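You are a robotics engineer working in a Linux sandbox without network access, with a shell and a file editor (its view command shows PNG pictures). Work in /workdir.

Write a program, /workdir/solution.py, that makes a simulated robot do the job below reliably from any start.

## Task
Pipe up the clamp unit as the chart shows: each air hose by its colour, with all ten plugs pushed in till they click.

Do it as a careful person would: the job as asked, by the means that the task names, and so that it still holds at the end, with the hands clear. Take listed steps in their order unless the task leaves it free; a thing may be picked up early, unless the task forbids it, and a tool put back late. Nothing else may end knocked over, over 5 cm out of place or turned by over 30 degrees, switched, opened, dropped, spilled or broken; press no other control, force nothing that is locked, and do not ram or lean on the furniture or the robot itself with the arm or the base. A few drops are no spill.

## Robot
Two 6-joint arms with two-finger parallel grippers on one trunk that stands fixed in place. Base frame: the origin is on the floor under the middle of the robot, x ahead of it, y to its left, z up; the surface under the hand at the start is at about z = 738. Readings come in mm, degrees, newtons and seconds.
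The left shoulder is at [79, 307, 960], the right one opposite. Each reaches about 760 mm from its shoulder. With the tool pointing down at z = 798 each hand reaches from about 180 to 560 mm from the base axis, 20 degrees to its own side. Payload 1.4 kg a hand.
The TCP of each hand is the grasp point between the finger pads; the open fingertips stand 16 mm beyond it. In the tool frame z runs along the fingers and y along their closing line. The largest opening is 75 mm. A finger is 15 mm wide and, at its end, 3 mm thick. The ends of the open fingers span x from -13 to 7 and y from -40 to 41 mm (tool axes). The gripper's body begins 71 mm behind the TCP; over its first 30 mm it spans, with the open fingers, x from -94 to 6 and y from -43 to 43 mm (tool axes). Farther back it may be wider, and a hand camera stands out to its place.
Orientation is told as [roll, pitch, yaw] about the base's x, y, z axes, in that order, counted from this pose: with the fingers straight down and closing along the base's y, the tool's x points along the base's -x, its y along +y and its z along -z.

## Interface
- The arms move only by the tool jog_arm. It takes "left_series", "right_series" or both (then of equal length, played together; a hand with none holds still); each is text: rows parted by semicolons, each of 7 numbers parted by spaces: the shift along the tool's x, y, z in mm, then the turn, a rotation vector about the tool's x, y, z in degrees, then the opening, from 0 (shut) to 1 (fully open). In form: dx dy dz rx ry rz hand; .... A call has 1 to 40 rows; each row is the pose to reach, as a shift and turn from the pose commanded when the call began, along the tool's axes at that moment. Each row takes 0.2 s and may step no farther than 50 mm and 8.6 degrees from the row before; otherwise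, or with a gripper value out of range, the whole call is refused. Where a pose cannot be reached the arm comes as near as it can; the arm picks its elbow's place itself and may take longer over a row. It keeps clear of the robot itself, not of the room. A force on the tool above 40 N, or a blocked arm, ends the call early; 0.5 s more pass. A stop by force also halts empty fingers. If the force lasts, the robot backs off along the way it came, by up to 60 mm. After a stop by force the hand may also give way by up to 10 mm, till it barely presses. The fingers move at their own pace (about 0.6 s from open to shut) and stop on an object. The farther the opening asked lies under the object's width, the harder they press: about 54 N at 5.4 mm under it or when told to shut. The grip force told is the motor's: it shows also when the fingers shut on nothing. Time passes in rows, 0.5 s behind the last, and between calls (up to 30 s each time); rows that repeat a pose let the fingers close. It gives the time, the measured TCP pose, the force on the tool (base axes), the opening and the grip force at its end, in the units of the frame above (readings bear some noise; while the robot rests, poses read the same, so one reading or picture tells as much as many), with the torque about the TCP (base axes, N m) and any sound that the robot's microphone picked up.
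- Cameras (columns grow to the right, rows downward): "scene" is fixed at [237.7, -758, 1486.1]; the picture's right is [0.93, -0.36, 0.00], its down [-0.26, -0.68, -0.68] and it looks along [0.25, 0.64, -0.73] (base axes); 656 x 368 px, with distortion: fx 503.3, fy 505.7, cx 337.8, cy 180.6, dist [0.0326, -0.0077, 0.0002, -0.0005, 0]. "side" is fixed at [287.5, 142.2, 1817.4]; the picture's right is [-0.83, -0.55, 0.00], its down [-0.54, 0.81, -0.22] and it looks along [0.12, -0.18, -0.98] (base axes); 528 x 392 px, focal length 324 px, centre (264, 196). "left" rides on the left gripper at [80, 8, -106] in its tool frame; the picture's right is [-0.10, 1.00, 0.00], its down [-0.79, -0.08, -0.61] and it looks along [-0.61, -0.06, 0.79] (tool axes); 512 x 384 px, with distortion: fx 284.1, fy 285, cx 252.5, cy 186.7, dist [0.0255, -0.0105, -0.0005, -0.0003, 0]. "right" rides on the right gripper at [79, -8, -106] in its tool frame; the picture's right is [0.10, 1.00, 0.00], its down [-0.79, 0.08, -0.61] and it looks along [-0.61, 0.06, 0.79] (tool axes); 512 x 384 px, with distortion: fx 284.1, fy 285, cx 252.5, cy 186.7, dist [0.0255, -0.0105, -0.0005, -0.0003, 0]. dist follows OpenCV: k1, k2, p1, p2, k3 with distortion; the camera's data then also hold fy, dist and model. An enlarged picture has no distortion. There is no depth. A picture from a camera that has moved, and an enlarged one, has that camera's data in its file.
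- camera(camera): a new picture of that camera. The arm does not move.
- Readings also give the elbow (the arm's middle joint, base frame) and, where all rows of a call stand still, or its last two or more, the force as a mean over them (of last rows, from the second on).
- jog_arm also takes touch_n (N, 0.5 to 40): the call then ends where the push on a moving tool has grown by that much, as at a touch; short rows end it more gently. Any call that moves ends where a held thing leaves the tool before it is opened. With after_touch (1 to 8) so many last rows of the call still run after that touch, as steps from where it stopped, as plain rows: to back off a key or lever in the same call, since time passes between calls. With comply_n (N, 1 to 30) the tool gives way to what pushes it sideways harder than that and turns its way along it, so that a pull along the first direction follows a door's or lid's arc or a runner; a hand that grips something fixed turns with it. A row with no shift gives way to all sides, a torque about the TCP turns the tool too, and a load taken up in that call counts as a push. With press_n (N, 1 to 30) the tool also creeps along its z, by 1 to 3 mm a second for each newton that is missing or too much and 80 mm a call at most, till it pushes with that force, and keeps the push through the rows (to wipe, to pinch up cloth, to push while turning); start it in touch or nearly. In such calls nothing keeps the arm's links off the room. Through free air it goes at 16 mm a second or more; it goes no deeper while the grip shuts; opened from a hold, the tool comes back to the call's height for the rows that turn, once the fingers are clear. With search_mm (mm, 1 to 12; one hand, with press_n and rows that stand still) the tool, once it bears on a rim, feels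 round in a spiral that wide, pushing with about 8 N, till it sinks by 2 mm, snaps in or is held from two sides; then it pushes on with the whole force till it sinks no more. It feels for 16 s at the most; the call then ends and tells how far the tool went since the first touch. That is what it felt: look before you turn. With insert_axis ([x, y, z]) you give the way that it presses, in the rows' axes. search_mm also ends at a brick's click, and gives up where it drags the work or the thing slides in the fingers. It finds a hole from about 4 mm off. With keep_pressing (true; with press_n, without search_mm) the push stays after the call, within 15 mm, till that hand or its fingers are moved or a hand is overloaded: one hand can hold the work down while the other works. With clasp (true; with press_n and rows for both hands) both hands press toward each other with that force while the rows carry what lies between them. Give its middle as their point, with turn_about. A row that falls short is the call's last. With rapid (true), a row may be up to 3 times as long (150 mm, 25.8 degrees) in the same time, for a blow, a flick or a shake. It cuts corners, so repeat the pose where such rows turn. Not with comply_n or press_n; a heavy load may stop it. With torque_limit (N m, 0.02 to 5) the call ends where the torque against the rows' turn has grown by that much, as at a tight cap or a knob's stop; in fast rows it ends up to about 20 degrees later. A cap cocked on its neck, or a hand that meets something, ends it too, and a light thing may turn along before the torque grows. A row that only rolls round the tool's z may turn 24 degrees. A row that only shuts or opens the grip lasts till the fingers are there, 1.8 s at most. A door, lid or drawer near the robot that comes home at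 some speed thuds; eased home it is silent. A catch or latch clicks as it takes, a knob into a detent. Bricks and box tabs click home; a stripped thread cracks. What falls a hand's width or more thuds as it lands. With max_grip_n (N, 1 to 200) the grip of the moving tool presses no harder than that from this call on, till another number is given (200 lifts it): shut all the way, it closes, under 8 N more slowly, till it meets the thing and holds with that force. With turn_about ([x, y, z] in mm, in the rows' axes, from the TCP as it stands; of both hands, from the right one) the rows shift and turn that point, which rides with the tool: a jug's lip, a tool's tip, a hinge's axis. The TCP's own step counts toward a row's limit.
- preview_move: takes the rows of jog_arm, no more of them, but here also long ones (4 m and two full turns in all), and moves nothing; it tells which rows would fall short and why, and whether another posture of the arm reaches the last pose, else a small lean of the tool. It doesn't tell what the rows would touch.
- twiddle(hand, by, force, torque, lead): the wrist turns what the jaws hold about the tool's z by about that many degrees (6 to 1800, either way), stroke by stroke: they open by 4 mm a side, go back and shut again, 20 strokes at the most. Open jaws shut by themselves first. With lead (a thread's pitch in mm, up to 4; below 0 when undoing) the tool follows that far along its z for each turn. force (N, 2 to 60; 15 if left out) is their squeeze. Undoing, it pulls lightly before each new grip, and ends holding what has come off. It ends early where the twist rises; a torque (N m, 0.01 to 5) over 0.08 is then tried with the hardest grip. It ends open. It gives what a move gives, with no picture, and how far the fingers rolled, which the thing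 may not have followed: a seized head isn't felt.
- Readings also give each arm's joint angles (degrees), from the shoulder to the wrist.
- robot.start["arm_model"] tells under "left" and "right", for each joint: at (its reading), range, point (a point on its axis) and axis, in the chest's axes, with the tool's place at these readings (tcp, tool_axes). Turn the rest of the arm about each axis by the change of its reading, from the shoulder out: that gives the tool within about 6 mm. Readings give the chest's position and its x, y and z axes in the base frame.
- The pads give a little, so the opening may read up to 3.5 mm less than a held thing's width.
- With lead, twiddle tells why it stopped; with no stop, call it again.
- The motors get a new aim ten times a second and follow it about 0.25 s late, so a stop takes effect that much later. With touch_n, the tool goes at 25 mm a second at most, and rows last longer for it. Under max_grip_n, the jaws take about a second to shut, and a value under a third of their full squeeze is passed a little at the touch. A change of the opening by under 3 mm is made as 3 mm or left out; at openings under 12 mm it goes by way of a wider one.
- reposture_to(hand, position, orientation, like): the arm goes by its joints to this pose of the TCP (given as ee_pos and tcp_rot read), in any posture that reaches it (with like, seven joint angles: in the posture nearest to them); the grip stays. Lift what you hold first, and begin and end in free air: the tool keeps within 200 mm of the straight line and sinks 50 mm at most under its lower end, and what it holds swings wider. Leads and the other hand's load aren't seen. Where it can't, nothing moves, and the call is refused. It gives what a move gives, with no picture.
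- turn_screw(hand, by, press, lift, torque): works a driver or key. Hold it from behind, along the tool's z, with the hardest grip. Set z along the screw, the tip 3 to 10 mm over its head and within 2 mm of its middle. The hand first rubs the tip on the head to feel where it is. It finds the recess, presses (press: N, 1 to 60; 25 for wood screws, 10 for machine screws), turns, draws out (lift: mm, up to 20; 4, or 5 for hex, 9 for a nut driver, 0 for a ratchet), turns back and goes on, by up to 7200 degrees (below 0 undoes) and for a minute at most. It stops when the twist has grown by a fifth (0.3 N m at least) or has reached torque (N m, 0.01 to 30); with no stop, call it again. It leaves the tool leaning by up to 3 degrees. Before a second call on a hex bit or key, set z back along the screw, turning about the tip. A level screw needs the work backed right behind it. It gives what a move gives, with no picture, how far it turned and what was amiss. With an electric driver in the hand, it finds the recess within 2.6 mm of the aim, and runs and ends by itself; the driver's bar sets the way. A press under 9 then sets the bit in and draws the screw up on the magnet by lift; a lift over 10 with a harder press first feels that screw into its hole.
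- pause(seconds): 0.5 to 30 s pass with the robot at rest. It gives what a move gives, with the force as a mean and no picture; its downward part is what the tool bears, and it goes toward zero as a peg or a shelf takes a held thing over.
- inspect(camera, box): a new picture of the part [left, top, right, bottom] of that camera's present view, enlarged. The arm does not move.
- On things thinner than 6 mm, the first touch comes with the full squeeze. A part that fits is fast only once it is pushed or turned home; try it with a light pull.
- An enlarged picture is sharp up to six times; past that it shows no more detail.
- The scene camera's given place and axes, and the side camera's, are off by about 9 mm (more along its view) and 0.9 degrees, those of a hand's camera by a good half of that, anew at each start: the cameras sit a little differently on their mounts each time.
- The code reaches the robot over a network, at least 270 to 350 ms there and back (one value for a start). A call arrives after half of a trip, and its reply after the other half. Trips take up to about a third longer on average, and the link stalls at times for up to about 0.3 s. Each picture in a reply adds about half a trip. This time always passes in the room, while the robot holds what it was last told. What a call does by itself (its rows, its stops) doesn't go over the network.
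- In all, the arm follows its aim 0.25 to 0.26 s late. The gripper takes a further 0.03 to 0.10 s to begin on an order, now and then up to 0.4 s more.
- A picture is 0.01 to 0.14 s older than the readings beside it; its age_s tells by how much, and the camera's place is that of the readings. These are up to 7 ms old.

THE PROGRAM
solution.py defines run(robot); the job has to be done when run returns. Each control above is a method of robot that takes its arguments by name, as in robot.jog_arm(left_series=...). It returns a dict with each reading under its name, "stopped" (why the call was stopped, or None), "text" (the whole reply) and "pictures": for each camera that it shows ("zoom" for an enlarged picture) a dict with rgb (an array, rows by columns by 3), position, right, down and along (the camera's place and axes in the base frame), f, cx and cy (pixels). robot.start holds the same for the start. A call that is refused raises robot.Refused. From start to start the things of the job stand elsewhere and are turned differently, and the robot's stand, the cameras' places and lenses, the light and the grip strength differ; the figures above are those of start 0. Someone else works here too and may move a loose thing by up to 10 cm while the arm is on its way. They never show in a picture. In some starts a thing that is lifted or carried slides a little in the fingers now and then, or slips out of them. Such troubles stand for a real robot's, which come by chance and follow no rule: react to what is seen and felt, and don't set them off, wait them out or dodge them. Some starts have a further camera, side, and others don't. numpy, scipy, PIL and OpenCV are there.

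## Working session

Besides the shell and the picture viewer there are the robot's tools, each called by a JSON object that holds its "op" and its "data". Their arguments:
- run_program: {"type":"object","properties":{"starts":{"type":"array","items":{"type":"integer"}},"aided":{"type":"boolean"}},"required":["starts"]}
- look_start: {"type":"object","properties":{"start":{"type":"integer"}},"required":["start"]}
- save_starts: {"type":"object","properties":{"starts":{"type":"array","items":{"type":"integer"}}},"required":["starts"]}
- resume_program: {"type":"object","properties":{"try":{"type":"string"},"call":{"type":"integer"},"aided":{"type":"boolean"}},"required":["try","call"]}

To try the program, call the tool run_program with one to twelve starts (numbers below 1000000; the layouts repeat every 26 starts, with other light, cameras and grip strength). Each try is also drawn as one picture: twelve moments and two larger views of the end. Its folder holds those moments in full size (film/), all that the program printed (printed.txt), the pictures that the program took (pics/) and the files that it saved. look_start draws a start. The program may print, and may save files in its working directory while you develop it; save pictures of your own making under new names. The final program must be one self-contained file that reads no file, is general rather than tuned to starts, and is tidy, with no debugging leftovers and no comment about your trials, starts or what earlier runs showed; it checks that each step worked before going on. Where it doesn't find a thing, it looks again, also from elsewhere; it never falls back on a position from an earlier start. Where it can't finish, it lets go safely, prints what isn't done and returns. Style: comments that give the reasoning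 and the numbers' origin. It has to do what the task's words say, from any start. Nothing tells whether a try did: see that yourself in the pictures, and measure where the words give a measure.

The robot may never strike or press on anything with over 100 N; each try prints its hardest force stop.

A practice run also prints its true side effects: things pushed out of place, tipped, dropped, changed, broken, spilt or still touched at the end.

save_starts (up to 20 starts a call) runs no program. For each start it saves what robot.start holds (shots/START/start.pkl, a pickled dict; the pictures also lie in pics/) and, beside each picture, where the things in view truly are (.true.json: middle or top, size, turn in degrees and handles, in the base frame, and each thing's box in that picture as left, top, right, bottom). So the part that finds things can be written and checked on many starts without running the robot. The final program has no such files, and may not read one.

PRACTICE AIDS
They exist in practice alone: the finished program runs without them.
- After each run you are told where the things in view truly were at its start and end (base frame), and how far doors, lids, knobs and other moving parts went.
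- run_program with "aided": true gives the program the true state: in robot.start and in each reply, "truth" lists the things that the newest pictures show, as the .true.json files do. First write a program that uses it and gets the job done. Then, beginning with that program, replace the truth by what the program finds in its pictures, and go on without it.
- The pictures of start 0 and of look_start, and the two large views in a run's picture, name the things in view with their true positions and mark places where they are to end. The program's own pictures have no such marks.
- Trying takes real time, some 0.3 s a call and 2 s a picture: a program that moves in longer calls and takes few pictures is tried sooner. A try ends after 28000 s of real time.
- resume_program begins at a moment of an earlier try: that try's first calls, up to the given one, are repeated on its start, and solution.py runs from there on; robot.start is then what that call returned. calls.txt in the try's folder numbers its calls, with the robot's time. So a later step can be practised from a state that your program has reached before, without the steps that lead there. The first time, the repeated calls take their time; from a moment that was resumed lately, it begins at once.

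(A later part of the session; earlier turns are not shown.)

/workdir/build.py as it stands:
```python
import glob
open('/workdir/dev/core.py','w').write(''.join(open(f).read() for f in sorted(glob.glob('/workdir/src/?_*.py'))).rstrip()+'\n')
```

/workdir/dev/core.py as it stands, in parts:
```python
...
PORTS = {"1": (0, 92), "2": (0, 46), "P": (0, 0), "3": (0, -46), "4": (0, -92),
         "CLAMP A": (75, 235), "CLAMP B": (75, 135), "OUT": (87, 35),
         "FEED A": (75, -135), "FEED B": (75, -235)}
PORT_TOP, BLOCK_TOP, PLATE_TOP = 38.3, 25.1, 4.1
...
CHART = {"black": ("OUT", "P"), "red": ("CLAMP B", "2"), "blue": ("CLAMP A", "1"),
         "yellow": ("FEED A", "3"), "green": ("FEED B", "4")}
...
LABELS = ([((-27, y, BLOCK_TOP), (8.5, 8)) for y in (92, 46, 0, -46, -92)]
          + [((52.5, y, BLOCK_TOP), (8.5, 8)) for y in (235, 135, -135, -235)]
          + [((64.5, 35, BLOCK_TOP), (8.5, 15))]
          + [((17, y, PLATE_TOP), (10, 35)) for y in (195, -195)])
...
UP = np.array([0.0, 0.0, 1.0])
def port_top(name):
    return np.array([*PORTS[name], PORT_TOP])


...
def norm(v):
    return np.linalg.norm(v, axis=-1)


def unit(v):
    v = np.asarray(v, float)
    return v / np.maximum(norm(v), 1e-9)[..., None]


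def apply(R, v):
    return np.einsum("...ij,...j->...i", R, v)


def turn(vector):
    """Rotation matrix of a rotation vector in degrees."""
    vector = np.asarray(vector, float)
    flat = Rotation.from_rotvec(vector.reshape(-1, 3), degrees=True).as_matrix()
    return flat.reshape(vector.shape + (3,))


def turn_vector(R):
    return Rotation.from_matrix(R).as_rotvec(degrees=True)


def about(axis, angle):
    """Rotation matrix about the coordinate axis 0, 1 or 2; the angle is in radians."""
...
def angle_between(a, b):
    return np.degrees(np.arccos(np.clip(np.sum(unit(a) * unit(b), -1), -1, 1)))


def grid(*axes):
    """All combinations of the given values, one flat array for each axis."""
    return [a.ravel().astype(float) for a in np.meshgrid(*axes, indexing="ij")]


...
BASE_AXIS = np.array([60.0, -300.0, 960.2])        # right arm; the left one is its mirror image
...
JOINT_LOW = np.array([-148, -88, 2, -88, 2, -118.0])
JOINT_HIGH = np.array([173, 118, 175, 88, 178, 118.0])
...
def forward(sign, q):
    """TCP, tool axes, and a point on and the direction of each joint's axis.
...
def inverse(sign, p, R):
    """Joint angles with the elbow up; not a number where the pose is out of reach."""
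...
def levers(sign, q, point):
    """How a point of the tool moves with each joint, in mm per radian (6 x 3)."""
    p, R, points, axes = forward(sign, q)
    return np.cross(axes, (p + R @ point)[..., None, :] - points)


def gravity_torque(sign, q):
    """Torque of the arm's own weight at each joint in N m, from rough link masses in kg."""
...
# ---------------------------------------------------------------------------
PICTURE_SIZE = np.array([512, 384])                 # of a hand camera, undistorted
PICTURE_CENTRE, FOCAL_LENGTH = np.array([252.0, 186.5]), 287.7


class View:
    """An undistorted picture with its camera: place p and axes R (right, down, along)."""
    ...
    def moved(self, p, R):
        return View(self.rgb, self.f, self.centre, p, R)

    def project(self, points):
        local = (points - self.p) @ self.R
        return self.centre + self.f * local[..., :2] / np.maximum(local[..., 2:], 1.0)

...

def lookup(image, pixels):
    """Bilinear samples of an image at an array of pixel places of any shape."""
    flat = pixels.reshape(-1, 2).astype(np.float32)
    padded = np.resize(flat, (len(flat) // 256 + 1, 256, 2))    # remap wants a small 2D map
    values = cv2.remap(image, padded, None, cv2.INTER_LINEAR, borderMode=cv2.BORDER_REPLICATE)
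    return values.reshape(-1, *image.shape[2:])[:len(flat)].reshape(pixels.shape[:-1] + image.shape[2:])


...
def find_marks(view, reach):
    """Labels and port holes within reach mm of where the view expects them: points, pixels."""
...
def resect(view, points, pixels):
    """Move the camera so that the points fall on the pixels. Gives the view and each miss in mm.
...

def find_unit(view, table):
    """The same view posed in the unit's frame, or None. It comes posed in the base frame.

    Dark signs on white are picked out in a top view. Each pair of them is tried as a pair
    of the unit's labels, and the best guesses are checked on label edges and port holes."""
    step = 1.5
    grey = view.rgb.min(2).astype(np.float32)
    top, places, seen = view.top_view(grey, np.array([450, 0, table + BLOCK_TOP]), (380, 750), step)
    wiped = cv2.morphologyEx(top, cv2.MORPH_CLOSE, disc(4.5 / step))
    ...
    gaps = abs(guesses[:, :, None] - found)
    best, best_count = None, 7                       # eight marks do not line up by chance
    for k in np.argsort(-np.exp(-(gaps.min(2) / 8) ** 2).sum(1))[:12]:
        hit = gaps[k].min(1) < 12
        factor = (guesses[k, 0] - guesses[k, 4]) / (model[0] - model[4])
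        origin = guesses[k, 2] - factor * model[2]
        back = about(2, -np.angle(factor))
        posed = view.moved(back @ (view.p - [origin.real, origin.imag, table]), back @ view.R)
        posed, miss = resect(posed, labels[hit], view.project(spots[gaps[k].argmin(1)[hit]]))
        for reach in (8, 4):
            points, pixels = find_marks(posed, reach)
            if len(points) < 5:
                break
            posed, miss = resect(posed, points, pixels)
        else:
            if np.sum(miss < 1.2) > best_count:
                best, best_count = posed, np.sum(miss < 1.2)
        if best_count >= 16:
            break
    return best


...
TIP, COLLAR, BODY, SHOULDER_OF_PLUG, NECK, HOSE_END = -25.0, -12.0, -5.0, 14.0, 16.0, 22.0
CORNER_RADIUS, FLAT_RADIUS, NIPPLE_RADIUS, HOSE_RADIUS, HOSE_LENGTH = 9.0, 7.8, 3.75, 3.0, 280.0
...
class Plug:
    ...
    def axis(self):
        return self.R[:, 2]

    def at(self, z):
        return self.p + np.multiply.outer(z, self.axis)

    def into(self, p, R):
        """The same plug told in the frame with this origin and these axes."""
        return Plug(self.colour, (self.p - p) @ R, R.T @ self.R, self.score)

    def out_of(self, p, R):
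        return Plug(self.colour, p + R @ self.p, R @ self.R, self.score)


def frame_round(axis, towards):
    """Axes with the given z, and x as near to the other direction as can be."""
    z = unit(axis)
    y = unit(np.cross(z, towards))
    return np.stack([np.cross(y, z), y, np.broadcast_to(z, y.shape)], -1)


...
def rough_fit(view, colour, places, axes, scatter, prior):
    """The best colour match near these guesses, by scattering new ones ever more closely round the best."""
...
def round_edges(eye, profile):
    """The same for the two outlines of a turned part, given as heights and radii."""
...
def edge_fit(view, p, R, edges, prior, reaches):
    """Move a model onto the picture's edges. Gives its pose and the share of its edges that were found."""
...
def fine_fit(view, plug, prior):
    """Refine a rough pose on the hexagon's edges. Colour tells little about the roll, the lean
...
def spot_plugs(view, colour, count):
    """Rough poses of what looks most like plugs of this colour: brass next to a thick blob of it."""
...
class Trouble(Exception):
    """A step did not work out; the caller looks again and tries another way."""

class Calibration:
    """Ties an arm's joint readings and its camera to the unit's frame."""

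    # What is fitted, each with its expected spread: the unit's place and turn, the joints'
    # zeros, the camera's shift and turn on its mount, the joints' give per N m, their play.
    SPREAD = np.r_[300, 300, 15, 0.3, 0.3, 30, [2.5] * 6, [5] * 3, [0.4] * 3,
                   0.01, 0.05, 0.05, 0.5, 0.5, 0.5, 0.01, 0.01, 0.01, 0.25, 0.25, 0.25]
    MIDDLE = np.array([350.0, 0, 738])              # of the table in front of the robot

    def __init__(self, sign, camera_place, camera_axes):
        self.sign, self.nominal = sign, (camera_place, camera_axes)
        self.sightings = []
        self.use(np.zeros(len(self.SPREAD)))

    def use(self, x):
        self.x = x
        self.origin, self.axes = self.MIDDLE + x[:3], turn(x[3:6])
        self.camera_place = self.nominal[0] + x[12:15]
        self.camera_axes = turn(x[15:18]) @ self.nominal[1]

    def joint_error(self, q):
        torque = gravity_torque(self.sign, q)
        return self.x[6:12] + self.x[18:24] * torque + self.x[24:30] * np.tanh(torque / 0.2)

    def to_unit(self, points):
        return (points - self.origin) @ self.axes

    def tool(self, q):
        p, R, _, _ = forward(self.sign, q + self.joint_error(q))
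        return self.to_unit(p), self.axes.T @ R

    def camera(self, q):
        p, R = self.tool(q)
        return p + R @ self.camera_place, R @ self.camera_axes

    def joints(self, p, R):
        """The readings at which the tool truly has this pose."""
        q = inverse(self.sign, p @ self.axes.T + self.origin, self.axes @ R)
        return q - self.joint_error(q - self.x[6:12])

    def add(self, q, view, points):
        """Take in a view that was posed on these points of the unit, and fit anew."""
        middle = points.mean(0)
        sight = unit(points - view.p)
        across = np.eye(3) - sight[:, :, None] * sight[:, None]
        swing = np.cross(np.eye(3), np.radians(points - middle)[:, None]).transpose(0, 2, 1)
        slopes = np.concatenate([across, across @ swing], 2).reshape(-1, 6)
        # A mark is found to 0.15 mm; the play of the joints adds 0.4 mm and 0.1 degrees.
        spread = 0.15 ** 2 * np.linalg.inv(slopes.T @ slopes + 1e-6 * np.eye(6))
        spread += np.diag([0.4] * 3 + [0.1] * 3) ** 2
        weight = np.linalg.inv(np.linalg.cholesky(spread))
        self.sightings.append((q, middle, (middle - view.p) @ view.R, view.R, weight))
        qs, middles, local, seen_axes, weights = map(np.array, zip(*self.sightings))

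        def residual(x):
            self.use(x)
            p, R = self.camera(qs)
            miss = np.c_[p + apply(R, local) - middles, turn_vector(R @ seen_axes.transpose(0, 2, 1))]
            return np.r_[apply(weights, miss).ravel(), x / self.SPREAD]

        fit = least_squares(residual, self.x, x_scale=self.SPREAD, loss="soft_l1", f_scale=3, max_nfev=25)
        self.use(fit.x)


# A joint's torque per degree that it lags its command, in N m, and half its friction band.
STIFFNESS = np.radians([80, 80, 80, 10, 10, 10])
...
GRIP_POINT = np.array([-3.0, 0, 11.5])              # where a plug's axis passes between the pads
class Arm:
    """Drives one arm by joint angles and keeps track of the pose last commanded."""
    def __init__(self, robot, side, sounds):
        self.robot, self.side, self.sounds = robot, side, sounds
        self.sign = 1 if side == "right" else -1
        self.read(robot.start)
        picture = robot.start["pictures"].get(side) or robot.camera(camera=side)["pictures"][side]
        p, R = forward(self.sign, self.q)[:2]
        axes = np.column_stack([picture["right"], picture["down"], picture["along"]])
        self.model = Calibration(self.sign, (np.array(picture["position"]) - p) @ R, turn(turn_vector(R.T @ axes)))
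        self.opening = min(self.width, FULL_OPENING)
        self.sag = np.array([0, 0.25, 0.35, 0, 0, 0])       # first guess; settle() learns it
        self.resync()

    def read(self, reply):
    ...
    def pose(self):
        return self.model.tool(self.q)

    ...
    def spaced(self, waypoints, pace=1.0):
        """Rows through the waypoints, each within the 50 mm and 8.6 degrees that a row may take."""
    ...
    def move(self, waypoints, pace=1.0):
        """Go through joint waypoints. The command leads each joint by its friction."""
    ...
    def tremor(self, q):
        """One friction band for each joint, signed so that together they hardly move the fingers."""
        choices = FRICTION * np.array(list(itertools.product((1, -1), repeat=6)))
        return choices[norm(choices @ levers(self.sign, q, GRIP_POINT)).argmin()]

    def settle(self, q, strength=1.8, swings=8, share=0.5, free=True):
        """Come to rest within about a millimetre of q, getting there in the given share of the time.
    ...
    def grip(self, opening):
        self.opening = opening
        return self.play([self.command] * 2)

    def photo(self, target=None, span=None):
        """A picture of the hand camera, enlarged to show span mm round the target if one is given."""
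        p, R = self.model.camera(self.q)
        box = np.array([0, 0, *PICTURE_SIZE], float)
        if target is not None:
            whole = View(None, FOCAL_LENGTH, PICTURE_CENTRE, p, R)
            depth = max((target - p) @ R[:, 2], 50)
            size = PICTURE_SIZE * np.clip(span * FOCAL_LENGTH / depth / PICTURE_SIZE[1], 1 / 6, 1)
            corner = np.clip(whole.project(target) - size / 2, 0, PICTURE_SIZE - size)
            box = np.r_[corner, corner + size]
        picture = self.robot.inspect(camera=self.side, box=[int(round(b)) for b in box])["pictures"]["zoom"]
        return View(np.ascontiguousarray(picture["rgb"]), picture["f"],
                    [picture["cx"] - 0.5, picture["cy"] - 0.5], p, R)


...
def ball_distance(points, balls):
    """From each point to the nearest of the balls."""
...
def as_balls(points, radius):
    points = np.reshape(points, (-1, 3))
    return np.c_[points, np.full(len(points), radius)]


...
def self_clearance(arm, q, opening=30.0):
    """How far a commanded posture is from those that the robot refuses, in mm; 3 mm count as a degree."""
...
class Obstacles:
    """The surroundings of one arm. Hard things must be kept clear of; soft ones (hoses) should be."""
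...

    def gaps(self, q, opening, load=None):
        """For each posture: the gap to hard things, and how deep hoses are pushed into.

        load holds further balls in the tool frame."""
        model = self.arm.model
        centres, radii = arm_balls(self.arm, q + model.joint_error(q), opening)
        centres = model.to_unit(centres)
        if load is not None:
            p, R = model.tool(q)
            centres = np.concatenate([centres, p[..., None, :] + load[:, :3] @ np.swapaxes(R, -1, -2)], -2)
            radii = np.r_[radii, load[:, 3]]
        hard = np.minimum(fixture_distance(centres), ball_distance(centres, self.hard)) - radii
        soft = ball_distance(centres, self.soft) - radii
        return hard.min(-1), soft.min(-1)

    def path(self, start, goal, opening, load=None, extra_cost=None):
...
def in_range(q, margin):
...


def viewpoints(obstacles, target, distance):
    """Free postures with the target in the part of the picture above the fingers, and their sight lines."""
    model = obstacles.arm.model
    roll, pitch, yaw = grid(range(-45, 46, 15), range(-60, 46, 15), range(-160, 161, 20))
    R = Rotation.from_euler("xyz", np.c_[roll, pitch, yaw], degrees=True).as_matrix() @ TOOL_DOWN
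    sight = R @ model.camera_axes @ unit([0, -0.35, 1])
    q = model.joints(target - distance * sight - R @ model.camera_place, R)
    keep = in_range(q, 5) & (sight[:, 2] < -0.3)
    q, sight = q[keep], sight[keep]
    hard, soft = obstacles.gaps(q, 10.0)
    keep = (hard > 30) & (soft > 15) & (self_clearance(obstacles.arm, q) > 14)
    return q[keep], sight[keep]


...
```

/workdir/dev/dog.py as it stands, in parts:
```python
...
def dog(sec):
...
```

View /workdir/v/a.png

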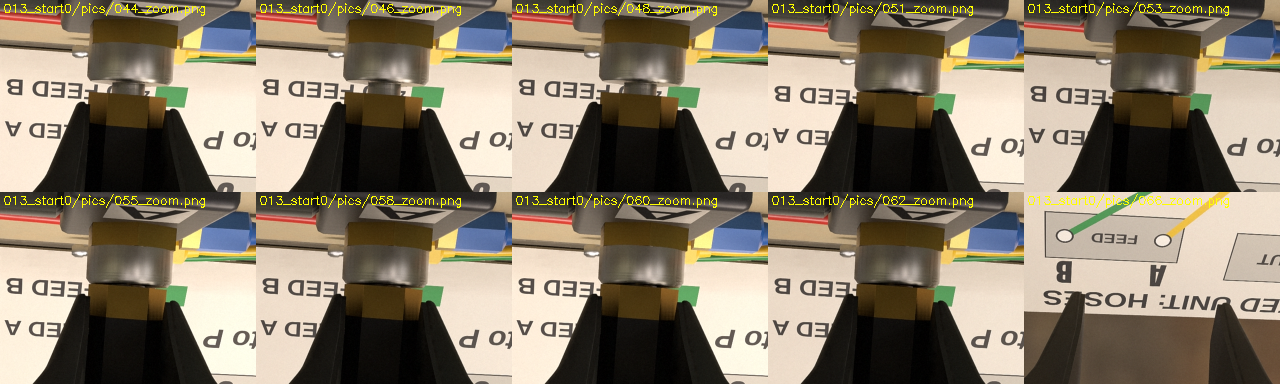

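```bash
cd /workdir && python3 - <<'E'
s=open('/workdir/src/c_view.py').read()
s=s.replace('''PICTURE_SIZE = np.array([512, 384])                 # of a hand camera, undistorted
PICTURE_CENTRE, FOCAL_LENGTH = np.array([252.0, 186.5]), 287.7


''','')
s=s.replace('''def lookup(image''','''class Camera:
    """Takes enlarged pictures, which come without distortion. As made, it is posed in the base frame."""

    def __init__(self, robot, name):
        picture = robot.start["pictures"].get(name) or robot.camera(camera=name)["pictures"][name]
        self.robot, self.name = robot, name
        self.size = np.array(picture["rgb"].shape[1::-1], float)
        self.f, self.centre = picture["f"], [picture["cx"], picture["cy"]]
        self.p = np.array(picture["position"], float)
        self.R = turn(turn_vector(np.column_stack([picture["right"], picture["down"], picture["along"]])))

    def photo(self, target=None, span=None):
        """The whole picture, or the part that shows span mm round the target."""
        box = np.r_[0, 0, self.size]
        if target is not None:
            depth = max((target - self.p) @ self.R[:, 2], 50)
            size = self.size * np.clip(span * self.f / depth / self.size[1], 1 / 6, 1)
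            middle = View(None, self.f, self.centre, self.p, self.R).project(target)
            corner = np.clip(middle - size / 2, 0, self.size - size)
            box = np.r_[corner, corner + size]
        picture = self.robot.inspect(camera=self.name, box=[int(round(b)) for b in box])["pictures"]["zoom"]
        return View(np.ascontiguousarray(picture["rgb"]), picture["f"],
                    [picture["cx"] - 0.5, picture["cy"] - 0.5], self.p, self.R)


def lookup(image''')
open('/workdir/src/c_view.py','w').write(s)

s=open('/workdir/src/e_arm.py').read()
a=s.index("class Calibration");b=s.index("# A joint's torque per degree")
s=s[:a]+'''class Calibration:
    """Ties an arm's joint readings and its camera to the unit's frame.

    The spreads and the droop below come from one common fit to many such calibrations."""

    # What is fitted, each with its spread: the unit's place and turn, the joints' zeros,
    # and the camera's shift and turn on its mount.
    SPREAD = np.r_[300, 300, 15, 0.3, 0.25, 60, 0.01, 0.2, 0.25, 2.2, 1.4, 1.8, 4.5, 4.5, 4.5, 0.3, 0.4, 0.1]
    MIDDLE, LEAN = np.array([350.0, 0, 738]), turn([0, 1, 0])      # the table, as the readings have it
    DROOP_PER_TORQUE = np.array([0, 0.035, 0.025, 0.05, 0.25, 0])
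    SLACK = np.array([0, 0.32, 0.06, 0.29, 0.08, 0])               # taken up by the arm's weight
    PLAY = np.array([0.19, 0.09, 0.12, 0.28, 0.3, 0.21])           # left to chance at each stop

    def __init__(self, sign, camera_place, camera_axes):
        self.sign, self.nominal = sign, (camera_place, camera_axes)
        self.sightings = []
        self.use(np.zeros(len(self.SPREAD)))

    def use(self, x):
        self.x = x
        self.origin, self.axes = self.MIDDLE + x[:3], self.LEAN @ turn([*x[3:5], 0]) @ turn(x[5] * UP)
        self.camera_place = self.nominal[0] + x[12:15]
        self.camera_axes = turn(x[15:18]) @ self.nominal[1]

    def place_unit(self, in_base, in_unit):
        """Set the unit's place roughly from one view that is posed in both frames."""
        axes = in_base.R @ in_unit.R.T
        sight = axes @ -in_unit.p
        origin = in_base.p + sight * (self.MIDDLE[2] - in_base.p[2]) / sight[2]
        self.use(np.r_[origin - self.MIDDLE, 0, 0, np.degrees(np.arctan2(axes[1, 0], axes[0, 0])), self.x[6:]])

    def joint_error(self, q):
        torque = gravity_torque(self.sign, q)
        return self.x[6:12] + self.DROOP_PER_TORQUE * torque + self.SLACK * np.tanh(torque / 0.2)

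    def to_unit(self, points):
        return (points - self.origin) @ self.axes

    def tool(self, q):
        p, R, _, _ = forward(self.sign, q + self.joint_error(q))
        return self.to_unit(p), self.axes.T @ R

    def camera(self, q):
        p, R = self.tool(q)
        return p + R @ self.camera_place, R @ self.camera_axes

    def joints(self, p, R):
        """The readings at which the tool truly has this pose."""
        q = inverse(self.sign, p @ self.axes.T + self.origin, self.axes @ R)
        return q - self.joint_error(q - self.x[6:12])

    def add(self, q, view, points, pixels):
        """Take in that these points of the unit were seen at these pixels, and fit anew."""
        # A mark is found to 0.15 pixels; the play of the joints moves all marks of a view together.
        nudged = np.array([view.moved(*self.camera(q + nudge)).project(points).ravel()
                           for nudge in [np.zeros(6), *np.diag(self.PLAY)]])
        play = nudged[1:] - nudged[0]
        weight = np.linalg.inv(np.linalg.cholesky(0.15 ** 2 * np.eye(pixels.size) + play.T @ play))
        self.sightings.append((q, view, points, pixels, weight))
        postures = np.array([sighting[0] for sighting in self.sightings])

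        def residual(x):
            self.use(x)
            misses = [w @ (v.moved(p, R).project(marks) - seen).ravel()
                      for (_, v, marks, seen, w), p, R in zip(self.sightings, *self.camera(postures))]
            return np.concatenate([*misses, x / self.SPREAD])

        x = least_squares(residual, self.x, x_scale=self.SPREAD, max_nfev=10).x
        self.use(least_squares(residual, x, x_scale=self.SPREAD, loss="soft_l1", f_scale=2.5, max_nfev=15).x)


'''+s[b:]
a=s.index("        picture = robot.start");b=s.index("        self.opening = min(")
s=s[:a]+'''        self.camera = Camera(robot, side)
        p, R = forward(self.sign, self.q)[:2]
        self.model = Calibration(self.sign, (self.camera.p - p) @ R, R.T @ self.camera.R)
'''+s[b:]
a=s.index("    def photo(")
s=s[:a]+'''    def photo(self, target=None, span=None):
        self.camera.p, self.camera.R = self.model.camera(self.q)
        return self.camera.photo(target, span)


'''
open('/workdir/src/e_arm.py','w').write(s)

s=open('/workdir/src/d_plug.py').read()
s+='''def refit(view, plug, prior):
    """Find again a plug that should be within a few millimetres of the given pose."""
    rough = rough_fit(view, plug.colour, np.tile(plug.p, (30, 1)), np.tile(plug.axis, (30, 1)), 2.5, prior)
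    rough.R = frame_round(rough.axis, plug.R[:, 0])
    return fine_fit(view, rough, prior)


def port_edges(eye):
    """The steel sleeve of a port, 20 wide and 7 high; the origin is the middle of its top."""
    edges = round_edges(eye, [(z, 10.0) for z in np.linspace(-6.3, -1.7, 7)])
    facing = np.arctan2(eye[1], eye[0])
    rims = [(9.1, 0, 0), (10.0, -7.0, 0)] + [(9.1, 0, np.pi)] * int(unit(eye)[2] > 0.03)
    for radius, z, side in rims:
        for angle in facing + side + np.linspace(-0.95, 0.95, 8):
            out = np.array([np.cos(angle), np.sin(angle), 0])
            edges.append((radius * out + z * UP, np.cross(UP, out)))
    return edges


def find_port(view, expected):
    """The middle of a port's top, which calibration puts within some 2 mm of its place, and how well it fits."""
    def prior(p, axis):
        return np.concatenate([(p - expected) / 2, axis[..., :2] / 0.01], -1)

    across = unit(np.cross(UP, view.p - expected))
    fits = [edge_fit(view, expected + aside * across + up * UP, np.eye(3), port_edges, prior, (1.5, 0.7))
            for aside, up in zip(*grid((0, -2.5, 2.5), (0, -2.5, 2.5)))]
    p, R, _ = max(fits, key=lambda fit: fit[2] - 0.003 * norm(fit[0] - expected) ** 2)
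    return edge_fit(view, p, R, port_edges, prior, (0.5, 0.4))[::2]


'''
open('/workdir/src/d_plug.py','w').write(s)

s=open('/workdir/src/f_world.py').read()
s=s.replace('''    def gaps(self, q, opening, load=None):
        """For each posture: the gap to hard things, and how deep hoses are pushed into.
''','''    def ball_gaps(self, q, opening, load=None):
        """For each posture and each ball of the arm: the gaps to hard and to soft things.
''').replace('''        soft = ball_distance(centres, self.soft) - radii
        return hard.min(-1), soft.min(-1)
''','''        return hard, ball_distance(centres, self.soft) - radii

    def gaps(self, q, opening, load=None):
        return [gap.min(-1) for gap in self.ball_gaps(q, opening, load)]

    def unease(self, q, opening):
        """A cost for working in each posture: from tight room and joints near their stops."""
        cost = np.full(len(q), np.inf)
        valid = in_range(q, 2.5)
        q = q[valid]
        hard, soft = self.ball_gaps(q, opening)
        own = self_clearance(self.arm, q, opening)
        stops = np.minimum(q - JOINT_LOW - [0, 0, 22, 0, 0, 0], JOINT_HIGH - q)    # the elbow is straight at 14
        cost[valid] = ((np.maximum(0, 10 - hard) ** 2).sum(1) / 8 + 1e3 * np.maximum(0, 0.5 - hard.min(1))
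                       + np.clip(3 - soft, 0, 12).sum(1) + (np.maximum(0, 12 - stops) ** 2).sum(1) / 5
                       + np.maximum(0, 25 - own) ** 2 / 20 + 1e3 * np.maximum(0, 5 - own))
        return cost
''')
s+='''def hose_curve(a, b):
    """Points along the hose between two plugs: a Bezier curve of the hose's length."""
    t = np.linspace(0, 1, 41)[:, None]
    handle = np.linspace(10, 300, 30)[:, None, None]
    curves = (a.at(HOSE_END) * (1 + 2 * t) * (1 - t) ** 2 + b.at(HOSE_END) * (3 - 2 * t) * t ** 2
              + 3 * handle * t * (1 - t) * (a.axis * (1 - t) + b.axis * t))
    curves[..., 2] = np.maximum(curves[..., 2], HOSE_RADIUS)
    return curves[abs(norm(np.diff(curves, axis=1)).sum(1) - HOSE_LENGTH).argmin()]


def plug_balls(plug):
    return np.c_[plug.at(np.array([-21, -6, 1, 8, 20])), [4, 9, 9, 9, 5]]


def seated_plug(colour, port):
    return Plug(colour, port_top(port) - COLLAR * UP, np.eye(3))


'''
open('/workdir/src/f_world.py','w').write(s)
E
cat > src/g_plan.py <<'E'
# ---------------------------------------------------------------------------
# Ways to take a plug and to set it into a port.
# ---------------------------------------------------------------------------
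SLANTS = (50, 54, 58, 62)       # between fingers and plug; at 58 the camera sees the plug square on
OPENING = 32.0                  # 7 mm to spare on each side of a plug
IMPOSSIBLE = 900.0              # a cost


def ideal_hold(colour, slant):
    """A plug in the tool frame: across the fingers' ends, its nipple on the camera's side."""
    angle = np.radians(slant)
    return Plug(colour, GRIP_POINT, frame_round([-np.sin(angle), 0, -np.cos(angle)], -UP))


def tool_for(held, p, axis, towards):
    """The tool pose that puts the held plug at p with this axis, the hand lying in the given direction."""
    R = frame_round(axis, towards) @ frame_round(held.axis, -UP).T
    return p - R @ held.p, R


def heading(degrees):
    return apply(about(2, np.radians(degrees)), [1.0, 0, 0])


def way_out(R):
    """The direction in which open fingers leave a plug: back and up, but not sideways."""
    return unit(UP - R[..., 2, 1:2] * R[..., 1] - R[..., 2])


class Grasp:
    """The best way for one arm to take a loose plug."""

    def __init__(self, obstacles, plug, slant_costs, near=None):
        self.arm, self.plug, self.cost = obstacles.arm, plug, np.inf
        roll = np.arange(0, 360, 5.0)
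        sides = heading(roll) @ plug.R.T
        for slant, slant_cost in zip(SLANTS, slant_costs):
            p, R = tool_for(ideal_hold(plug.colour, slant), plug.p, plug.axis, sides)
            q, above = self.arm.model.joints(p, R), self.arm.model.joints(p + 40 * way_out(R), R)
            cost = (obstacles.unease(q, OPENING) + 0.5 * obstacles.unease(above, OPENING) + slant_cost
                    + 10 * (1 - sides[:, 2]) + 3 * np.sin(np.radians(6 * roll)) ** 2)      # on flats or corners
            if near is not None:
                cost += 0.3 * np.nan_to_num(abs(q - near).max(1))
            k = cost.argmin()
            if cost[k] < self.cost:
                self.cost, self.slant, self.side, self.q, self.above = cost[k], slant, sides[k], q[k], above[k]


def push_lead(arm, q, held, force):
    """How far the command has to lead the joints for the held plug to be pushed with this force."""
    return levers(arm.sign, q, held.at(COLLAR)) @ (arm.model.axes @ force) / 1000 / STIFFNESS


def best_side(obstacles, held, port, likes=None):
    """From which side the hand best sets this plug into the port, and at what cost."""
    arm = obstacles.arm
    sides = heading(np.arange(0, 360, 4.0))
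    p, R = tool_for(held, seated_plug(held.colour, port).p, UP, sides)
    q = arm.model.joints(p, R)
    cost = obstacles.unease(q, OPENING) + 0.3 * obstacles.unease(arm.model.joints(p + 50 * UP, R), OPENING)
    valid = np.isfinite(cost)
    # To push, the command lies far beyond the hand; the robot has to accept that pose too.
    for force in (25, 40):
        room = self_clearance(arm, q[valid] + push_lead(arm, q[valid], held, -force * UP))
        cost[valid] += np.maximum(0, 10 - room)
    cost[valid] += 0.1 * abs(q[valid, 4] - 90)
    if likes is not None:
        cost += (angle_between(sides, likes) / 30) ** 2
    return sides[cost.argmin()], cost.min()


E
cat > src/h_job.py <<'E'
# ---------------------------------------------------------------------------
# The job.
# ---------------------------------------------------------------------------
PARKED = np.array([-12.0, -25, 112, 65, 90, 0])     # folded up over the arm's own corner of the deck
INNER_HOSES = {"black": (), "red": ("black",), "yellow": ("black",),
               "blue": ("black", "red"), "green": ("black", "yellow")}


class Job:
    def __init__(self, robot):
        self.robot, self.sounds = robot, []
        self.arms = [Arm(robot, side, self.sounds) for side in ("left", "right")]
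        self.watchers = []                          # the fixed cameras, once posed in the unit's frame
        self.loose = {colour: [] for colour in CHART}
        self.seated = set()

    # ----- Moving about -----

    def ends(self, colour):
        return [seated_plug(colour, port) for port in CHART[colour] if port in self.seated] + self.loose[colour]

    def obstacles(self, arm, target=None):
        """All that the arm should keep clear of, but for the plug that it is after."""
        hard, soft = [], []
        for colour in CHART:
            ends = self.ends(colour)
            for plug in ends:
                if plug is not target:
                    (soft if plug in self.loose[colour] else hard).append(plug_balls(plug))
            if len(ends) == 2:
                curve = hose_curve(*ends)
                if target in ends:
                    curve = curve[norm(curve - target.p) > 60]
                soft.append(as_balls(curve, HOSE_RADIUS + 1))
        return Obstacles(arm, self.arms[arm is self.arms[0]], hard, soft)

    def go(self, arm, q, load=None, extra_cost=None, pace=1.0):
        path = self.obstacles(arm).path(arm.q, q, max(arm.opening, arm.width), load, extra_cost)
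        if not arm.move(path, pace):
            raise Trouble("the %s arm was stopped on its way" % arm.side)

    def park(self, arm):
        if abs(arm.q - PARKED).max() > 5:
            self.go(arm, PARKED)

    # ----- Finding the unit -----

    def pose_watchers(self):
        """Pose the fixed cameras on the unit's marks. The first also tells the arms roughly where the unit is."""
        for name in ("scene", "side"):
            if name not in self.robot.start["pictures"]:
                continue
            camera = Camera(self.robot, name)
            whole = camera.photo()
            posed = find_unit(whole, Calibration.MIDDLE[2])
            if posed is None:
                continue
            if not self.watchers:
                for arm in self.arms:
                    arm.model.place_unit(whole, posed)
            camera.p, camera.R = posed.p, posed.R
            posed = (sight_marks(camera.photo(np.array([30, 0, BLOCK_TOP]), 380), 5) or [posed])[0]
            camera.p, camera.R = posed.p, posed.R
            self.watchers.append(camera)

    def search_unit(self, arm):
        """Look for the unit from high up: first where it is thought to be, then all over the table."""
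        model = arm.model
        places = [np.array([30, -60 * arm.sign, BLOCK_TOP]), np.array([30, -170 * arm.sign, BLOCK_TOP])]
        places += [model.to_unit(model.MIDDLE + [x, -arm.sign * y, 0]) for y in (0, 250, -200) for x in (50, -70)]
        for place in places:
            q, sight = viewpoints(self.obstacles(arm), place, (340, 400, 460))
            if len(q) == 0:
                continue
            self.go(arm, q[(angle_between(sight, -UP) + 0.2 * abs(q - arm.q).max(1)
                            - 4 * count_marks(arm, q)).argmin()])
            view = arm.photo()
            in_base = view.moved(model.origin + model.axes @ view.p, model.axes @ view.R)
            posed = find_unit(in_base, model.MIDDLE[2])
            sighting = posed and sight_marks(posed, 4)
            if sighting:
                for each in self.arms:
                    if each is arm or not (self.watchers or each.model.sightings):
                        each.model.place_unit(in_base, posed)
                model.add(arm.q, *sighting)
                return True
        return False

    def calibrate(self, arm):
        """View the unit from postures as unlike as can be, which tells the joints' errors apart."""
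        if not self.search_unit(arm):
            return
        obstacles = self.obstacles(arm)
        options = np.vstack([viewpoints(obstacles, np.array([20, y, BLOCK_TOP]), (240, 310))[0] for y in (-100, 0, 100)])
        options = options[(obstacles.gaps(options, 10.0)[0] > 50) & (count_marks(arm, options) >= 9)]
        chosen = [arm.q]
        for _ in range(min(8, len(options))):
            apart = norm((options[:, None] - chosen) * [1.5, 1.5, 1.5, 1, 1, 0.6]).min(1)
            chosen.append(options[apart.argmax()])
        del chosen[0]
        while chosen:
            self.go(arm, chosen.pop(int(np.argmin(abs(np.array(chosen) - arm.q).max(1)))))
            sighting = sight_marks(arm.photo(), 20)
            if sighting:
                arm.model.add(arm.q, *sighting)

    def prepare(self):
        for arm in self.arms:
            arm.opening = 0                         # shut fingers hide least of the picture
            self.park(arm)
        self.pose_watchers()
        for arm in sorted(self.arms, key=lambda arm: arm.sign * arm.model.origin[1]):
            self.calibrate(arm)
            self.park(arm)
        self.workers = [arm for arm in self.arms if len(arm.model.sightings) >= 4]

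    # ----- Finding the plugs -----

    def missing(self, colours):
        return [colour for colour in colours if len(self.ends(colour)) < 2]

    def note(self, plug):
        """Keep the best fits of this colour, one for each place."""
        if any(norm(plug.p - seated_plug(plug.colour, port).p) < 16 for port in self.seated):
            return
        kept = []
        for each in sorted(self.loose[plug.colour] + [plug], key=lambda each: -each.score):
            if all(norm(each.p - better.p) > 40 for better in kept):
                kept.append(each)
        self.loose[plug.colour] = kept[:2 - len(self.seated & set(CHART[plug.colour]))]

    def scan(self, eye, colours, place, span):
        """Spot plugs round this place, and measure each in an enlarged picture of its own."""
        wide = eye.photo(place, span)
        for colour in colours:
            for rough in spot_plugs(wide, colour, 5)[:3]:
                known = [plug.p for plug in self.ends(colour) if plug.score > 0.72 or plug not in self.loose[colour]]
                if rough.score < 0.5 or any(norm(np.cross(p - wide.p, unit(rough.p - wide.p))) < 14 for p in known):
                    continue
                view = eye.photo(rough.p, 80)
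                for guess in spot_plugs(view, colour, 2)[:1]:
                    plug = fine_fit(view, guess, resting)
                    if plug.score > 0.45:
                        self.note(plug)

    def survey(self, colours, hint=None):
        """Find the loose plugs of these colours anew: with the fixed cameras, then with the hands'."""
        def unsure():
            return [colour for colour in colours
                    if self.missing([colour]) or any(plug.score < 0.6 for plug in self.loose[colour])]

        for colour in colours:
            self.loose[colour] = []
        places = np.array([(190, -170, 10), (190, 170, 10), (190, 0, 10), (120, 330, 10), (120, -330, 10), (0, 0, 10)], float)
        if hint is not None:
            places = np.vstack([hint, places[np.argsort(norm(places - hint))]])
        for place, watcher in itertools.product(places[:5], self.watchers):
            if unsure():
                self.scan(watcher, unsure(), place, 300)
        used = [np.zeros(3)]
        for place in [*places, *places[:3]]:
            if not self.missing(colours):
                break
            for arm in sorted(self.workers, key=lambda arm: norm(arm.model.to_unit(BASE_AXIS * [1, arm.sign, 1]) - place)):
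                self.park(self.arms[arm is self.arms[0]])
                q, sight = viewpoints(self.obstacles(arm), place, (300, 380))
                if len(q):
                    eyes = arm.model.camera(q)[0]
                    repeat = np.maximum(0, 200 - norm(eyes[:, None] - used).min(1))
                    k = (abs(angle_between(sight, -UP) - 30) + 0.2 * abs(q - arm.q).max(1) + 0.4 * repeat).argmin()
                    used.append(eyes[k])
                    arm.opening = 0
                    self.go(arm, q[k])
                    self.scan(arm, unsure(), place, 330)
                    break

    # ----- Taking a plug -----

    def grasps(self, plug, port):
        """Each arm's best grasp of this plug, counting in how well it can then reach the port."""
        for arm in self.workers:
            obstacles = self.obstacles(arm, plug)
            slant_costs = [best_side(obstacles, ideal_hold(plug.colour, slant), port)[1] + abs(slant - 58) / 2
                           for slant in SLANTS]
            grasp = Grasp(obstacles, plug, slant_costs)
            grasp.port, grasp.slant_costs = port, slant_costs
            yield grasp

    def choose(self):
        """The cheapest next step. A begun hose is finished first, and inner hoses come before outer ones."""
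        options = []
        for colour, (back, front) in CHART.items():
            for plug in self.loose[colour]:
                for port in {back, front} - self.seated:
                    if self.seated & {back, front}:
                        extra = 0
                    else:
                        extra = 300 + 100 * (port == back)
                        extra += 100 * sum(not set(CHART[inner]) <= self.seated for inner in INNER_HOSES[colour])
                        extra += 30 * (plug.axis[1] * PORTS[front][1] < 0)
                    options += [(grasp.cost + extra, grasp) for grasp in self.grasps(plug, port)
                                if grasp.cost < IMPOSSIBLE]
        if not options:
            raise Trouble("no plug can be reached")
        return min(options, key=lambda option: option[0])[1]

    def look_closely(self, arm, plug):
        view = arm.photo(plug.p, 75)
        found = refit(view, plug, resting)
        if found.score < 0.7:
            found = max([found] + [fine_fit(view, guess, resting) for guess in spot_plugs(view, plug.colour, 2)],
                        key=lambda fit: fit.score)
        if found.score < 0.45:
            raise Trouble("the %s plug is no longer where it was" % plug.colour)
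        plug.p, plug.R, plug.score = found.p, found.R, found.score

    def take(self, grasp):
        """Grasp a plug and lift it. Gives its pose in the tool frame."""
        arm, plug = grasp.arm, grasp.plug
        self.park(self.arms[arm is self.arms[0]])
        arm.opening = OPENING
        for _ in range(3):
            self.go(arm, grasp.above)
            self.look_closely(arm, plug)
            slant_costs = grasp.slant_costs
            grasp = Grasp(self.obstacles(arm, plug), plug, slant_costs, arm.q)
            grasp.slant_costs = slant_costs
            if grasp.cost > IMPOSSIBLE:
                raise Trouble("the %s plug cannot be taken as it lies" % plug.colour)
            if abs(grasp.above - arm.q).max() < 12 and norm(arm.model.tool(grasp.above)[0] - arm.pose()[0]) < 12:
                break
        ideal = ideal_hold(plug.colour, grasp.slant)
        aim = grasp.q
        for _ in range(3):
            arm.settle(aim, share=0.7)
            self.look_closely(arm, plug)
            miss = plug.into(*arm.pose()).p - GRIP_POINT
            if np.all(abs(miss) < [1.5, 3.5, 1.5]):
                break
            aim = arm.model.joints(*tool_for(ideal, plug.p, plug.axis, grasp.side))
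            if norm(miss) > 12 or not in_range(aim, 1) or abs(aim - arm.q).max() > 20:
                arm.move([grasp.above], 0.5)
                raise Trouble("the %s plug moved away under the hand" % plug.colour)
        arm.grip(0)
        self.loose[plug.colour].remove(plug)
        held = self.check_hold(arm, ideal)[0]
        p, R = arm.pose()
        lifted = arm.model.joints(p + 45 * UP, R)
        arm.move([lifted if in_range(lifted, 1) else grasp.above], 0.3)
        return self.check_hold(arm, held)[0]

    def check_hold(self, arm, held, ahead=0.0):
        """Measure the plug in the fingers. The picture also shows that many mm ahead of its tip."""
        def prior(p, axis):
            return np.concatenate([(p - held.p) / [4, 2, 4], (axis - held.axis) / [0.2, 0.04, 0.2]], -1)

        if not 12 < arm.width < 19:
            raise Trouble("the fingers do not hold the %s plug: they are %.1f mm apart" % (held.colour, arm.width))
        view = arm.photo(held.out_of(*arm.pose()).at(-4 - ahead / 2), 48 + ahead)
        held = refit(view.moved(arm.model.camera_place, arm.model.camera_axes), held, prior)
        if held.score < 0.45:
            raise Trouble("the %s plug is not seen in the fingers" % held.colour)
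        return held, view

    # ----- Setting it in -----

    def carry(self, arm, held, port):
        """Bring the held plug over the port. Gives the side on which the hand lies."""
        obstacles = self.obstacles(arm)
        far_end = next(name for name in CHART[held.colour] if name != port)
        p, R = arm.pose()
        plug = held.out_of(p, R)
        untwisted = turn(unit(np.cross(plug.axis, UP)) * angle_between(plug.axis, UP)) @ -R[:, 2] * [1, 1, 0]
        side, cost = best_side(obstacles, held, port, untwisted if far_end in self.seated else None)
        if cost > IMPOSSIBLE:
            raise Trouble("the %s plug cannot be set in as it is held" % held.colour)
        goal = seated_plug(held.colour, port).p
        over = arm.model.joints(*tool_for(held, goal + 45 * UP, UP, side))

        def strain(places, axes):
            """Keeps a begun hose slack, and any hose pointing up rather than down."""
            ends, directions = places + axes @ held.at(HOSE_END + 30), axes @ held.axis
            taut = norm(ends - seated_plug(held.colour, far_end).at(HOSE_END + 30)) - 180
            return 30 * np.minimum(0, directions[..., 2]) ** 2 + (far_end in self.seated) * np.maximum(0, taut) ** 2 / 50

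        if far_end not in self.seated:
            # The hose arches the way its plug leans, which sets the free end down behind its own port.
            outward = heading(np.interp(PORTS[far_end][1], (-235, -135, 135, 235), (-50, -40, 40, 50)))
            for height, lean in ((130, 35), (130, 25), (100, 20), (100, 10)):
                leaning = turn(lean * np.cross(UP, outward))
                q = arm.model.joints(*tool_for(held, goal + height * UP + 40 * outward, leaning @ UP, leaning @ side))
                if obstacles.unease(q[None], OPENING)[0] < IMPOSSIBLE:
                    self.go(arm, q, plug_balls(held), strain, 0.5)
                    break
        self.go(arm, over, plug_balls(held), strain, 0.4)
        return side

    def sight_port(self, arm, held, port):
        """Measure plug and port in one picture. Gives the hold and the port's top as this posture has it."""
        gap = held.out_of(*arm.pose()).at(TIP)[2] - PORT_TOP
        held, view = self.check_hold(arm, held, max(gap + 10, 0))
        mouth, found = find_port(view, port_top(port))
        return held, mouth if found > 0.4 else port_top(port)

    def enter(self, arm, held, port, side):
        """Set the nipple into the port by eye."""
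        def posture(height):
            q = arm.model.joints(*tool_for(held, mouth + shift * side + (height - TIP) * UP, UP, side))
            if not in_range(q, 0.5) or abs(q - arm.q).max() > 30:
                raise Trouble("the %s plug has turned too far in the fingers" % held.colour)
            return q

        held, mouth = self.check_hold(arm, held)[0], port_top(port)
        for shift in (0, 0, 1.5, -1.5, 3, -3):      # along the line of sight, which the camera judges worst
            for _ in range(4):
                arm.settle(posture(6))
                held, mouth = self.sight_port(arm, held, port)
                if norm((held.out_of(*arm.pose()).at(TIP) - mouth - shift * side)[:2]) < 1.2:
                    break
            arm.settle(posture(-10), 1.5, share=0.8, free=False)
            held, mouth = self.sight_port(arm, held, port)
            miss = held.out_of(*arm.pose()).at(TIP) - mouth
            if miss[2] < -2.5 and norm(miss[:2]) < 4:
                return held
        raise Trouble("the %s plug did not find port %s" % (held.colour, port))

    def push(self, arm, held, port):
        """Push straight down, ever harder, until the plug snaps in."""
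        rest = arm.q.copy()
        self.sounds.clear()
        for force in (8, 14, 19, 24, 28, 32, 36, 40, 44):
            aim = arm.q + push_lead(arm, arm.q, held, -force * UP) - arm.sag
            if self_clearance(arm, aim) < -10:
                break
            shake = arm.tremor(arm.q)
            arm.play(arm.spaced([aim], 0.7) + [aim + k * shake for k in (1, 1, -1, -1, 0)], rapid=True)
            if any("snap" in sound for sound in self.sounds):
                self.seated.add(port)
                break
        self.sight_port(arm, held, port)
        for share in (0.5, 0.2, 0.05):
            arm.play(arm.spaced([arm.q + push_lead(arm, arm.q, held, -share * force * UP) - arm.sag], 0.7))
        if port not in self.seated:
            raise Trouble("the %s plug did not click in port %s" % (held.colour, port))

    def let_go(self, arm):
        arm.grip(OPENING)
        p, R = arm.pose()
        for way in (-R[:, 2] + 0.3 * UP, way_out(R), UP):
            q = arm.model.joints(p + 45 * unit(way), R)
            if in_range(q, 1) and self_clearance(arm, q) > 5:
                arm.move([q], 0.4)
                break

    def step(self):
        grasp = self.choose()
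        arm, colour, port = grasp.arm, grasp.plug.colour, grasp.port
        print("%s hose to %s, %s arm" % (colour, port, arm.side))
        try:
            held = self.take(grasp)
            side = self.carry(arm, held, port)
            self.push(arm, self.enter(arm, held, port, side), port)
        except Trouble as trouble:
            print(trouble)
        self.let_go(arm)
        self.survey([colour])

    def work(self):
        self.prepare()
        self.survey(list(CHART))
        for _ in range(14):
            if len(self.seated) == len(PORTS):
                break
            self.step()


def run(robot):
    Job(robot).work()
E
python3 - <<'E'
s=open('/workdir/src/c_view.py').read()
s=s.replace('''def find_unit(''','''def sight_marks(view, reach):
    """The view posed on the marks that it shows within reach mm, with their points and pixels; or None."""
    for reach in (reach, 4, 2):
        points, pixels = find_marks(view, reach)
        if len(points) < 5:
            return None
        view, miss = resect(view, points, pixels)
    good = miss < 0.4 + 0.4 * norm(points - view.p) / view.f
    return (view, points[good], pixels[good]) if good.sum() >= 5 else None


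def find_unit(''')
a=s.index("        for reach in (8, 4):");b=s.index("        if best_count >= 16")
s=s[:a]+'''        sighting = sight_marks(posed, 8)
        if sighting and len(sighting[1]) > best_count:
            best, best_count = sighting[0], len(sighting[1])
'''+s[b:]
s=s.replace("posed, miss = resect(posed, labels[hit], view.project(spots[gaps[k].argmin(1)[hit]]))","posed = resect(posed, labels[hit], view.project(spots[gaps[k].argmin(1)[hit]]))[0]")
open('/workdir/src/c_view.py','w').write(s)
s=open('/workdir/src/f_world.py').read()
s=s.replace("def viewpoints(obstacles, target, distance):","def viewpoints(obstacles, target, distances):")
s=s.replace("roll, pitch, yaw = grid(range(-45, 46, 15), range(-60, 46, 15), range(-160, 161, 20))","roll, pitch, yaw, distance = grid(range(-45, 46, 15), range(-60, 46, 15), range(-180, 180, 20), distances)")
s=s.replace("target - distance * sight","target - distance[:, None] * sight")
s=s.replace('''def hose_curve(''','''def count_marks(arm, q):
    """How many of the unit's marks the hand camera would see well from each posture."""
    marks = np.array([centre for centre, _ in LABELS] + [port_top(name) for name in PORTS])
    p, R = arm.model.camera(q)
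    sight = unit(marks - p[:, None])
    local = sight @ R
    right, down = np.moveaxis(local[..., :2] / np.maximum(local[..., 2:], 0.01), -1, 0)
    clear_of_hand = down < np.minimum(0.3, 1.3 * abs(right) - 0.25)
    return np.sum((abs(right) < 0.78) & (down > -0.55) & clear_of_hand & (sight[..., 2] < -0.55), 1)


def hose_curve(''')
open('/workdir/src/f_world.py','w').write(s)
E
python3 build.py
cat > dev/harness.py <<'E'
"""Wraps the robot: logs calls, pictures and truth for offline work."""
import pickle,time,traceback,sys,numpy as np,copy,cv2
import core
from core import *
from dog import dog
np.set_printoptions(precision=1,suppress=True,linewidth=200)
PH=[];CALLS=[];STATE={'t':0,'n':0,'truth':None,'tag':'','job':None}
LOG=open('trace.txt','w',buffering=1)
def log(*a):print('%3d %5.0f'%(STATE['n'],STATE['t']),*a,file=LOG)
def both(*a):print(*a);log('##',*a)
core.print=both
class Wrap:
    def __init__(s,r):s.r=r;s.start=r.start;s.Refused=r.Refused
    def __getattr__(s,n):
        f=getattr(s.r,n)
        def g(**k):
            STATE['n']+=1
            try:o=f(**k)
            except s.r.Refused as e:both('  !REFUSED',n,str(e)[:200]);raise
            STATE['t']=o.get('time_s',STATE['t'])
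            if o.get('pictures'):STATE['truth']=o.get('truth')
            x={a:b for a,b in o.items() if (a in('stopped','heard') or 'out of reach' in a) and b}
            if x:(log if x=={'heard':'snap'} else both)('  !call %d %s'%(STATE['n'],n),str(x)[:260])
            return o
        return g
def caller():
    f=sys._getframe(2);n=[]
    while f and len(n)<3:
        if f.f_code.co_filename.endswith('core.py') and f.f_code.co_name!='photo':n.append(f.f_code.co_name)
        f=f.f_back
    return '<'.join(n)
def hook(obj,name):
    def deco(g):
        f=getattr(obj,name)
        setattr(obj,name,lambda *a,**k:g(f,*a,**k))
    return deco
@hook(core.Camera,'photo')
def _(f,cam,*a,**k):
    v=f(cam,*a,**k);d=dict(view=v.moved(v.p,v.R),side=cam.name,truth=STATE['truth'],call=STATE['n'],t=STATE['t'],tag=STATE['tag'] or caller(),fits=[])
    for arm in STATE['job'].arms:
        if arm.side==cam.name:d.update(q=arm.q.copy(),cmd=arm.command.copy(),tool=arm.pose(),x=arm.model.x.copy(),width=arm.width,force=arm.force)
    PH.append(d);return v
@hook(core.Job,'__init__')
def _(f,job,*a):STATE['job']=job;f(job,*a)
@hook(core,'fine_fit')
def _(f,view,plug,*a,**k):
    o=f(view,plug,*a,**k);PH[-1]['fits'].append(('plug',view.p,view.R,o.p.copy(),o.R.copy(),o.score,o.colour));return o
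@hook(core,'find_port')
def _(f,view,e,*a):
    o=f(view,e,*a);PH[-1]['fits'].append(('port',view.p,view.R,o[0],np.eye(3),o[1],''));STATE['found']=o[1];return o
def tilt(p):return 'p%s tilt %.0f az %.0f s%.2f'%(p.p,angle_between(p.axis,UP),np.degrees(np.arctan2(-p.axis[1],-p.axis[0])),p.score)
@hook(core.Job,'check_hold')
def _(f,job,arm,*a):
    o=f(job,arm,*a);h=o[0];log('   hold #%d'%(len(PH)-1),h.p-GRIP_POINT,'slant %.1f y %.1f s%.2f w%.1f'%(np.degrees(np.arctan2(-h.axis[0],-h.axis[2])),np.degrees(h.axis[1]),h.score,arm.width));return o
@hook(core.Job,'sight_port')
def _(f,job,arm,held,port,*a):
    o=f(job,arm,held,port,*a);h,m=o[:2];p,R=arm.pose();w=h.out_of(p,R);B=frame_round(UP,R[:,2])
    log('   port',(m-port_top(port))@B,'f%.2f TIP'%STATE['found'],(w.at(TIP)-m)@B,'lean',np.degrees(w.axis@B)[:2],'F',arm.force@arm.model.axes@B);return o
@hook(core.Job,'look_closely')
def _(f,job,arm,plug,*a):
    o=f(job,arm,plug,*a);log('   look #%d'%(len(PH)-1),tilt(plug),'in tool',plug.into(*arm.pose()).p-GRIP_POINT);return o
@hook(core.Arm,'play')
def _(f,arm,c,*a,**k):
    o=f(arm,c,*a,**k);CALLS.append(dict(n=STATE['n'],side=arm.side,cmd=np.array(c),q=arm.q.copy(),F=arm.force,tag=caller()))
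    if CALLS[-1]['tag'].startswith('push'):log('   push lead',arm.command-arm.q,'q',arm.q,'F',arm.force,'p',arm.pose()[0])
    return o
@hook(core.Arm,'settle')
def _(f,arm,q,*a,**k):
    o=f(arm,q,*a,**k);log('   settle err',arm.pose()[0]-arm.model.tool(q)[0],np.round(arm.q-q,2).tolist());return o
@hook(core.Arm,'move')
def _(f,arm,w,*a,**k):
    o=f(arm,w,*a,**k);log('   move',caller(),len(w),arm.side[0],arm.q.round(),arm.pose()[0].round(),'err',arm.pose()[0]-arm.model.tool(w[-1])[0]);return o
@hook(core.Job,'survey')
def _(f,job,cs,*a,**k):
    f(job,cs,*a,**k)
    for c in cs:log(' survey',c,[tilt(p) for p in job.loose[c]])
@hook(core.Job,'choose')
def _(f,job,*a):
    snap(job,'choose');STATE.setdefault('jobs',[]).append(freeze(job));g=f(job,*a);log(' choose cost %.0f slant %d'%(g.cost,g.slant),g.q.round());return g
@hook(core.Job,'carry')
def _(f,job,*a):
    o=f(job,*a);snap(job,'carried');return o
def snap(job,tag):
    if job.watchers and STATE.get('film',1):STATE['tag']='film '+tag;job.watchers[0].photo(np.array([110,0,60.]),480);STATE['tag']=''
def freeze(job):
    d={k:copy.deepcopy(v) for k,v in job.__dict__.items() if k not in('robot','arms','watchers','workers')}
    d['n']=STATE['n'];d['armstate']=[(a.side,a.q.copy(),a in getattr(job,'workers',[])) for a in job.arms];return d
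def guard(robot,f,sec):
    dog(sec);t0=time.process_time();t1=time.time();keep={}
    try:f(Wrap(robot),keep)
    except BaseException:both(traceback.format_exc()[-700:])
    job=STATE['job']
    for a in job.arms:
        keep[a.side]=a.model;a.model.sightings=[(s[0],None,*s[2:4]) for s in a.model.sightings]
    keep['jobs']=STATE.get('jobs',[])+[freeze(job)];keep['calls']=CALLS
    for p in PH:p['view'].rgb=None
    pickle.dump((PH,keep),open('log.pkl','wb'))
    both('seated %d sim %.0f cpu %.0f real %.0f pics %d'%(len(job.seated),STATE['t'],time.process_time()-t0,time.time()-t1,len(PH)))
E
cat > solution.py <<'E'
import sys;sys.path.insert(0,'/workdir/dev')
import harness,core
def run(robot):harness.guard(robot,lambda r,k:core.run(r),1200)
E
df -h /workdir | tail -1; du -sh runs; python3 -m pyflakes dev/core.py 2>&1 | head
```

```text
/dev/vda        252G  2.4G   79G   3% /
689M	runs
python3.13: No module named pyflakes
```

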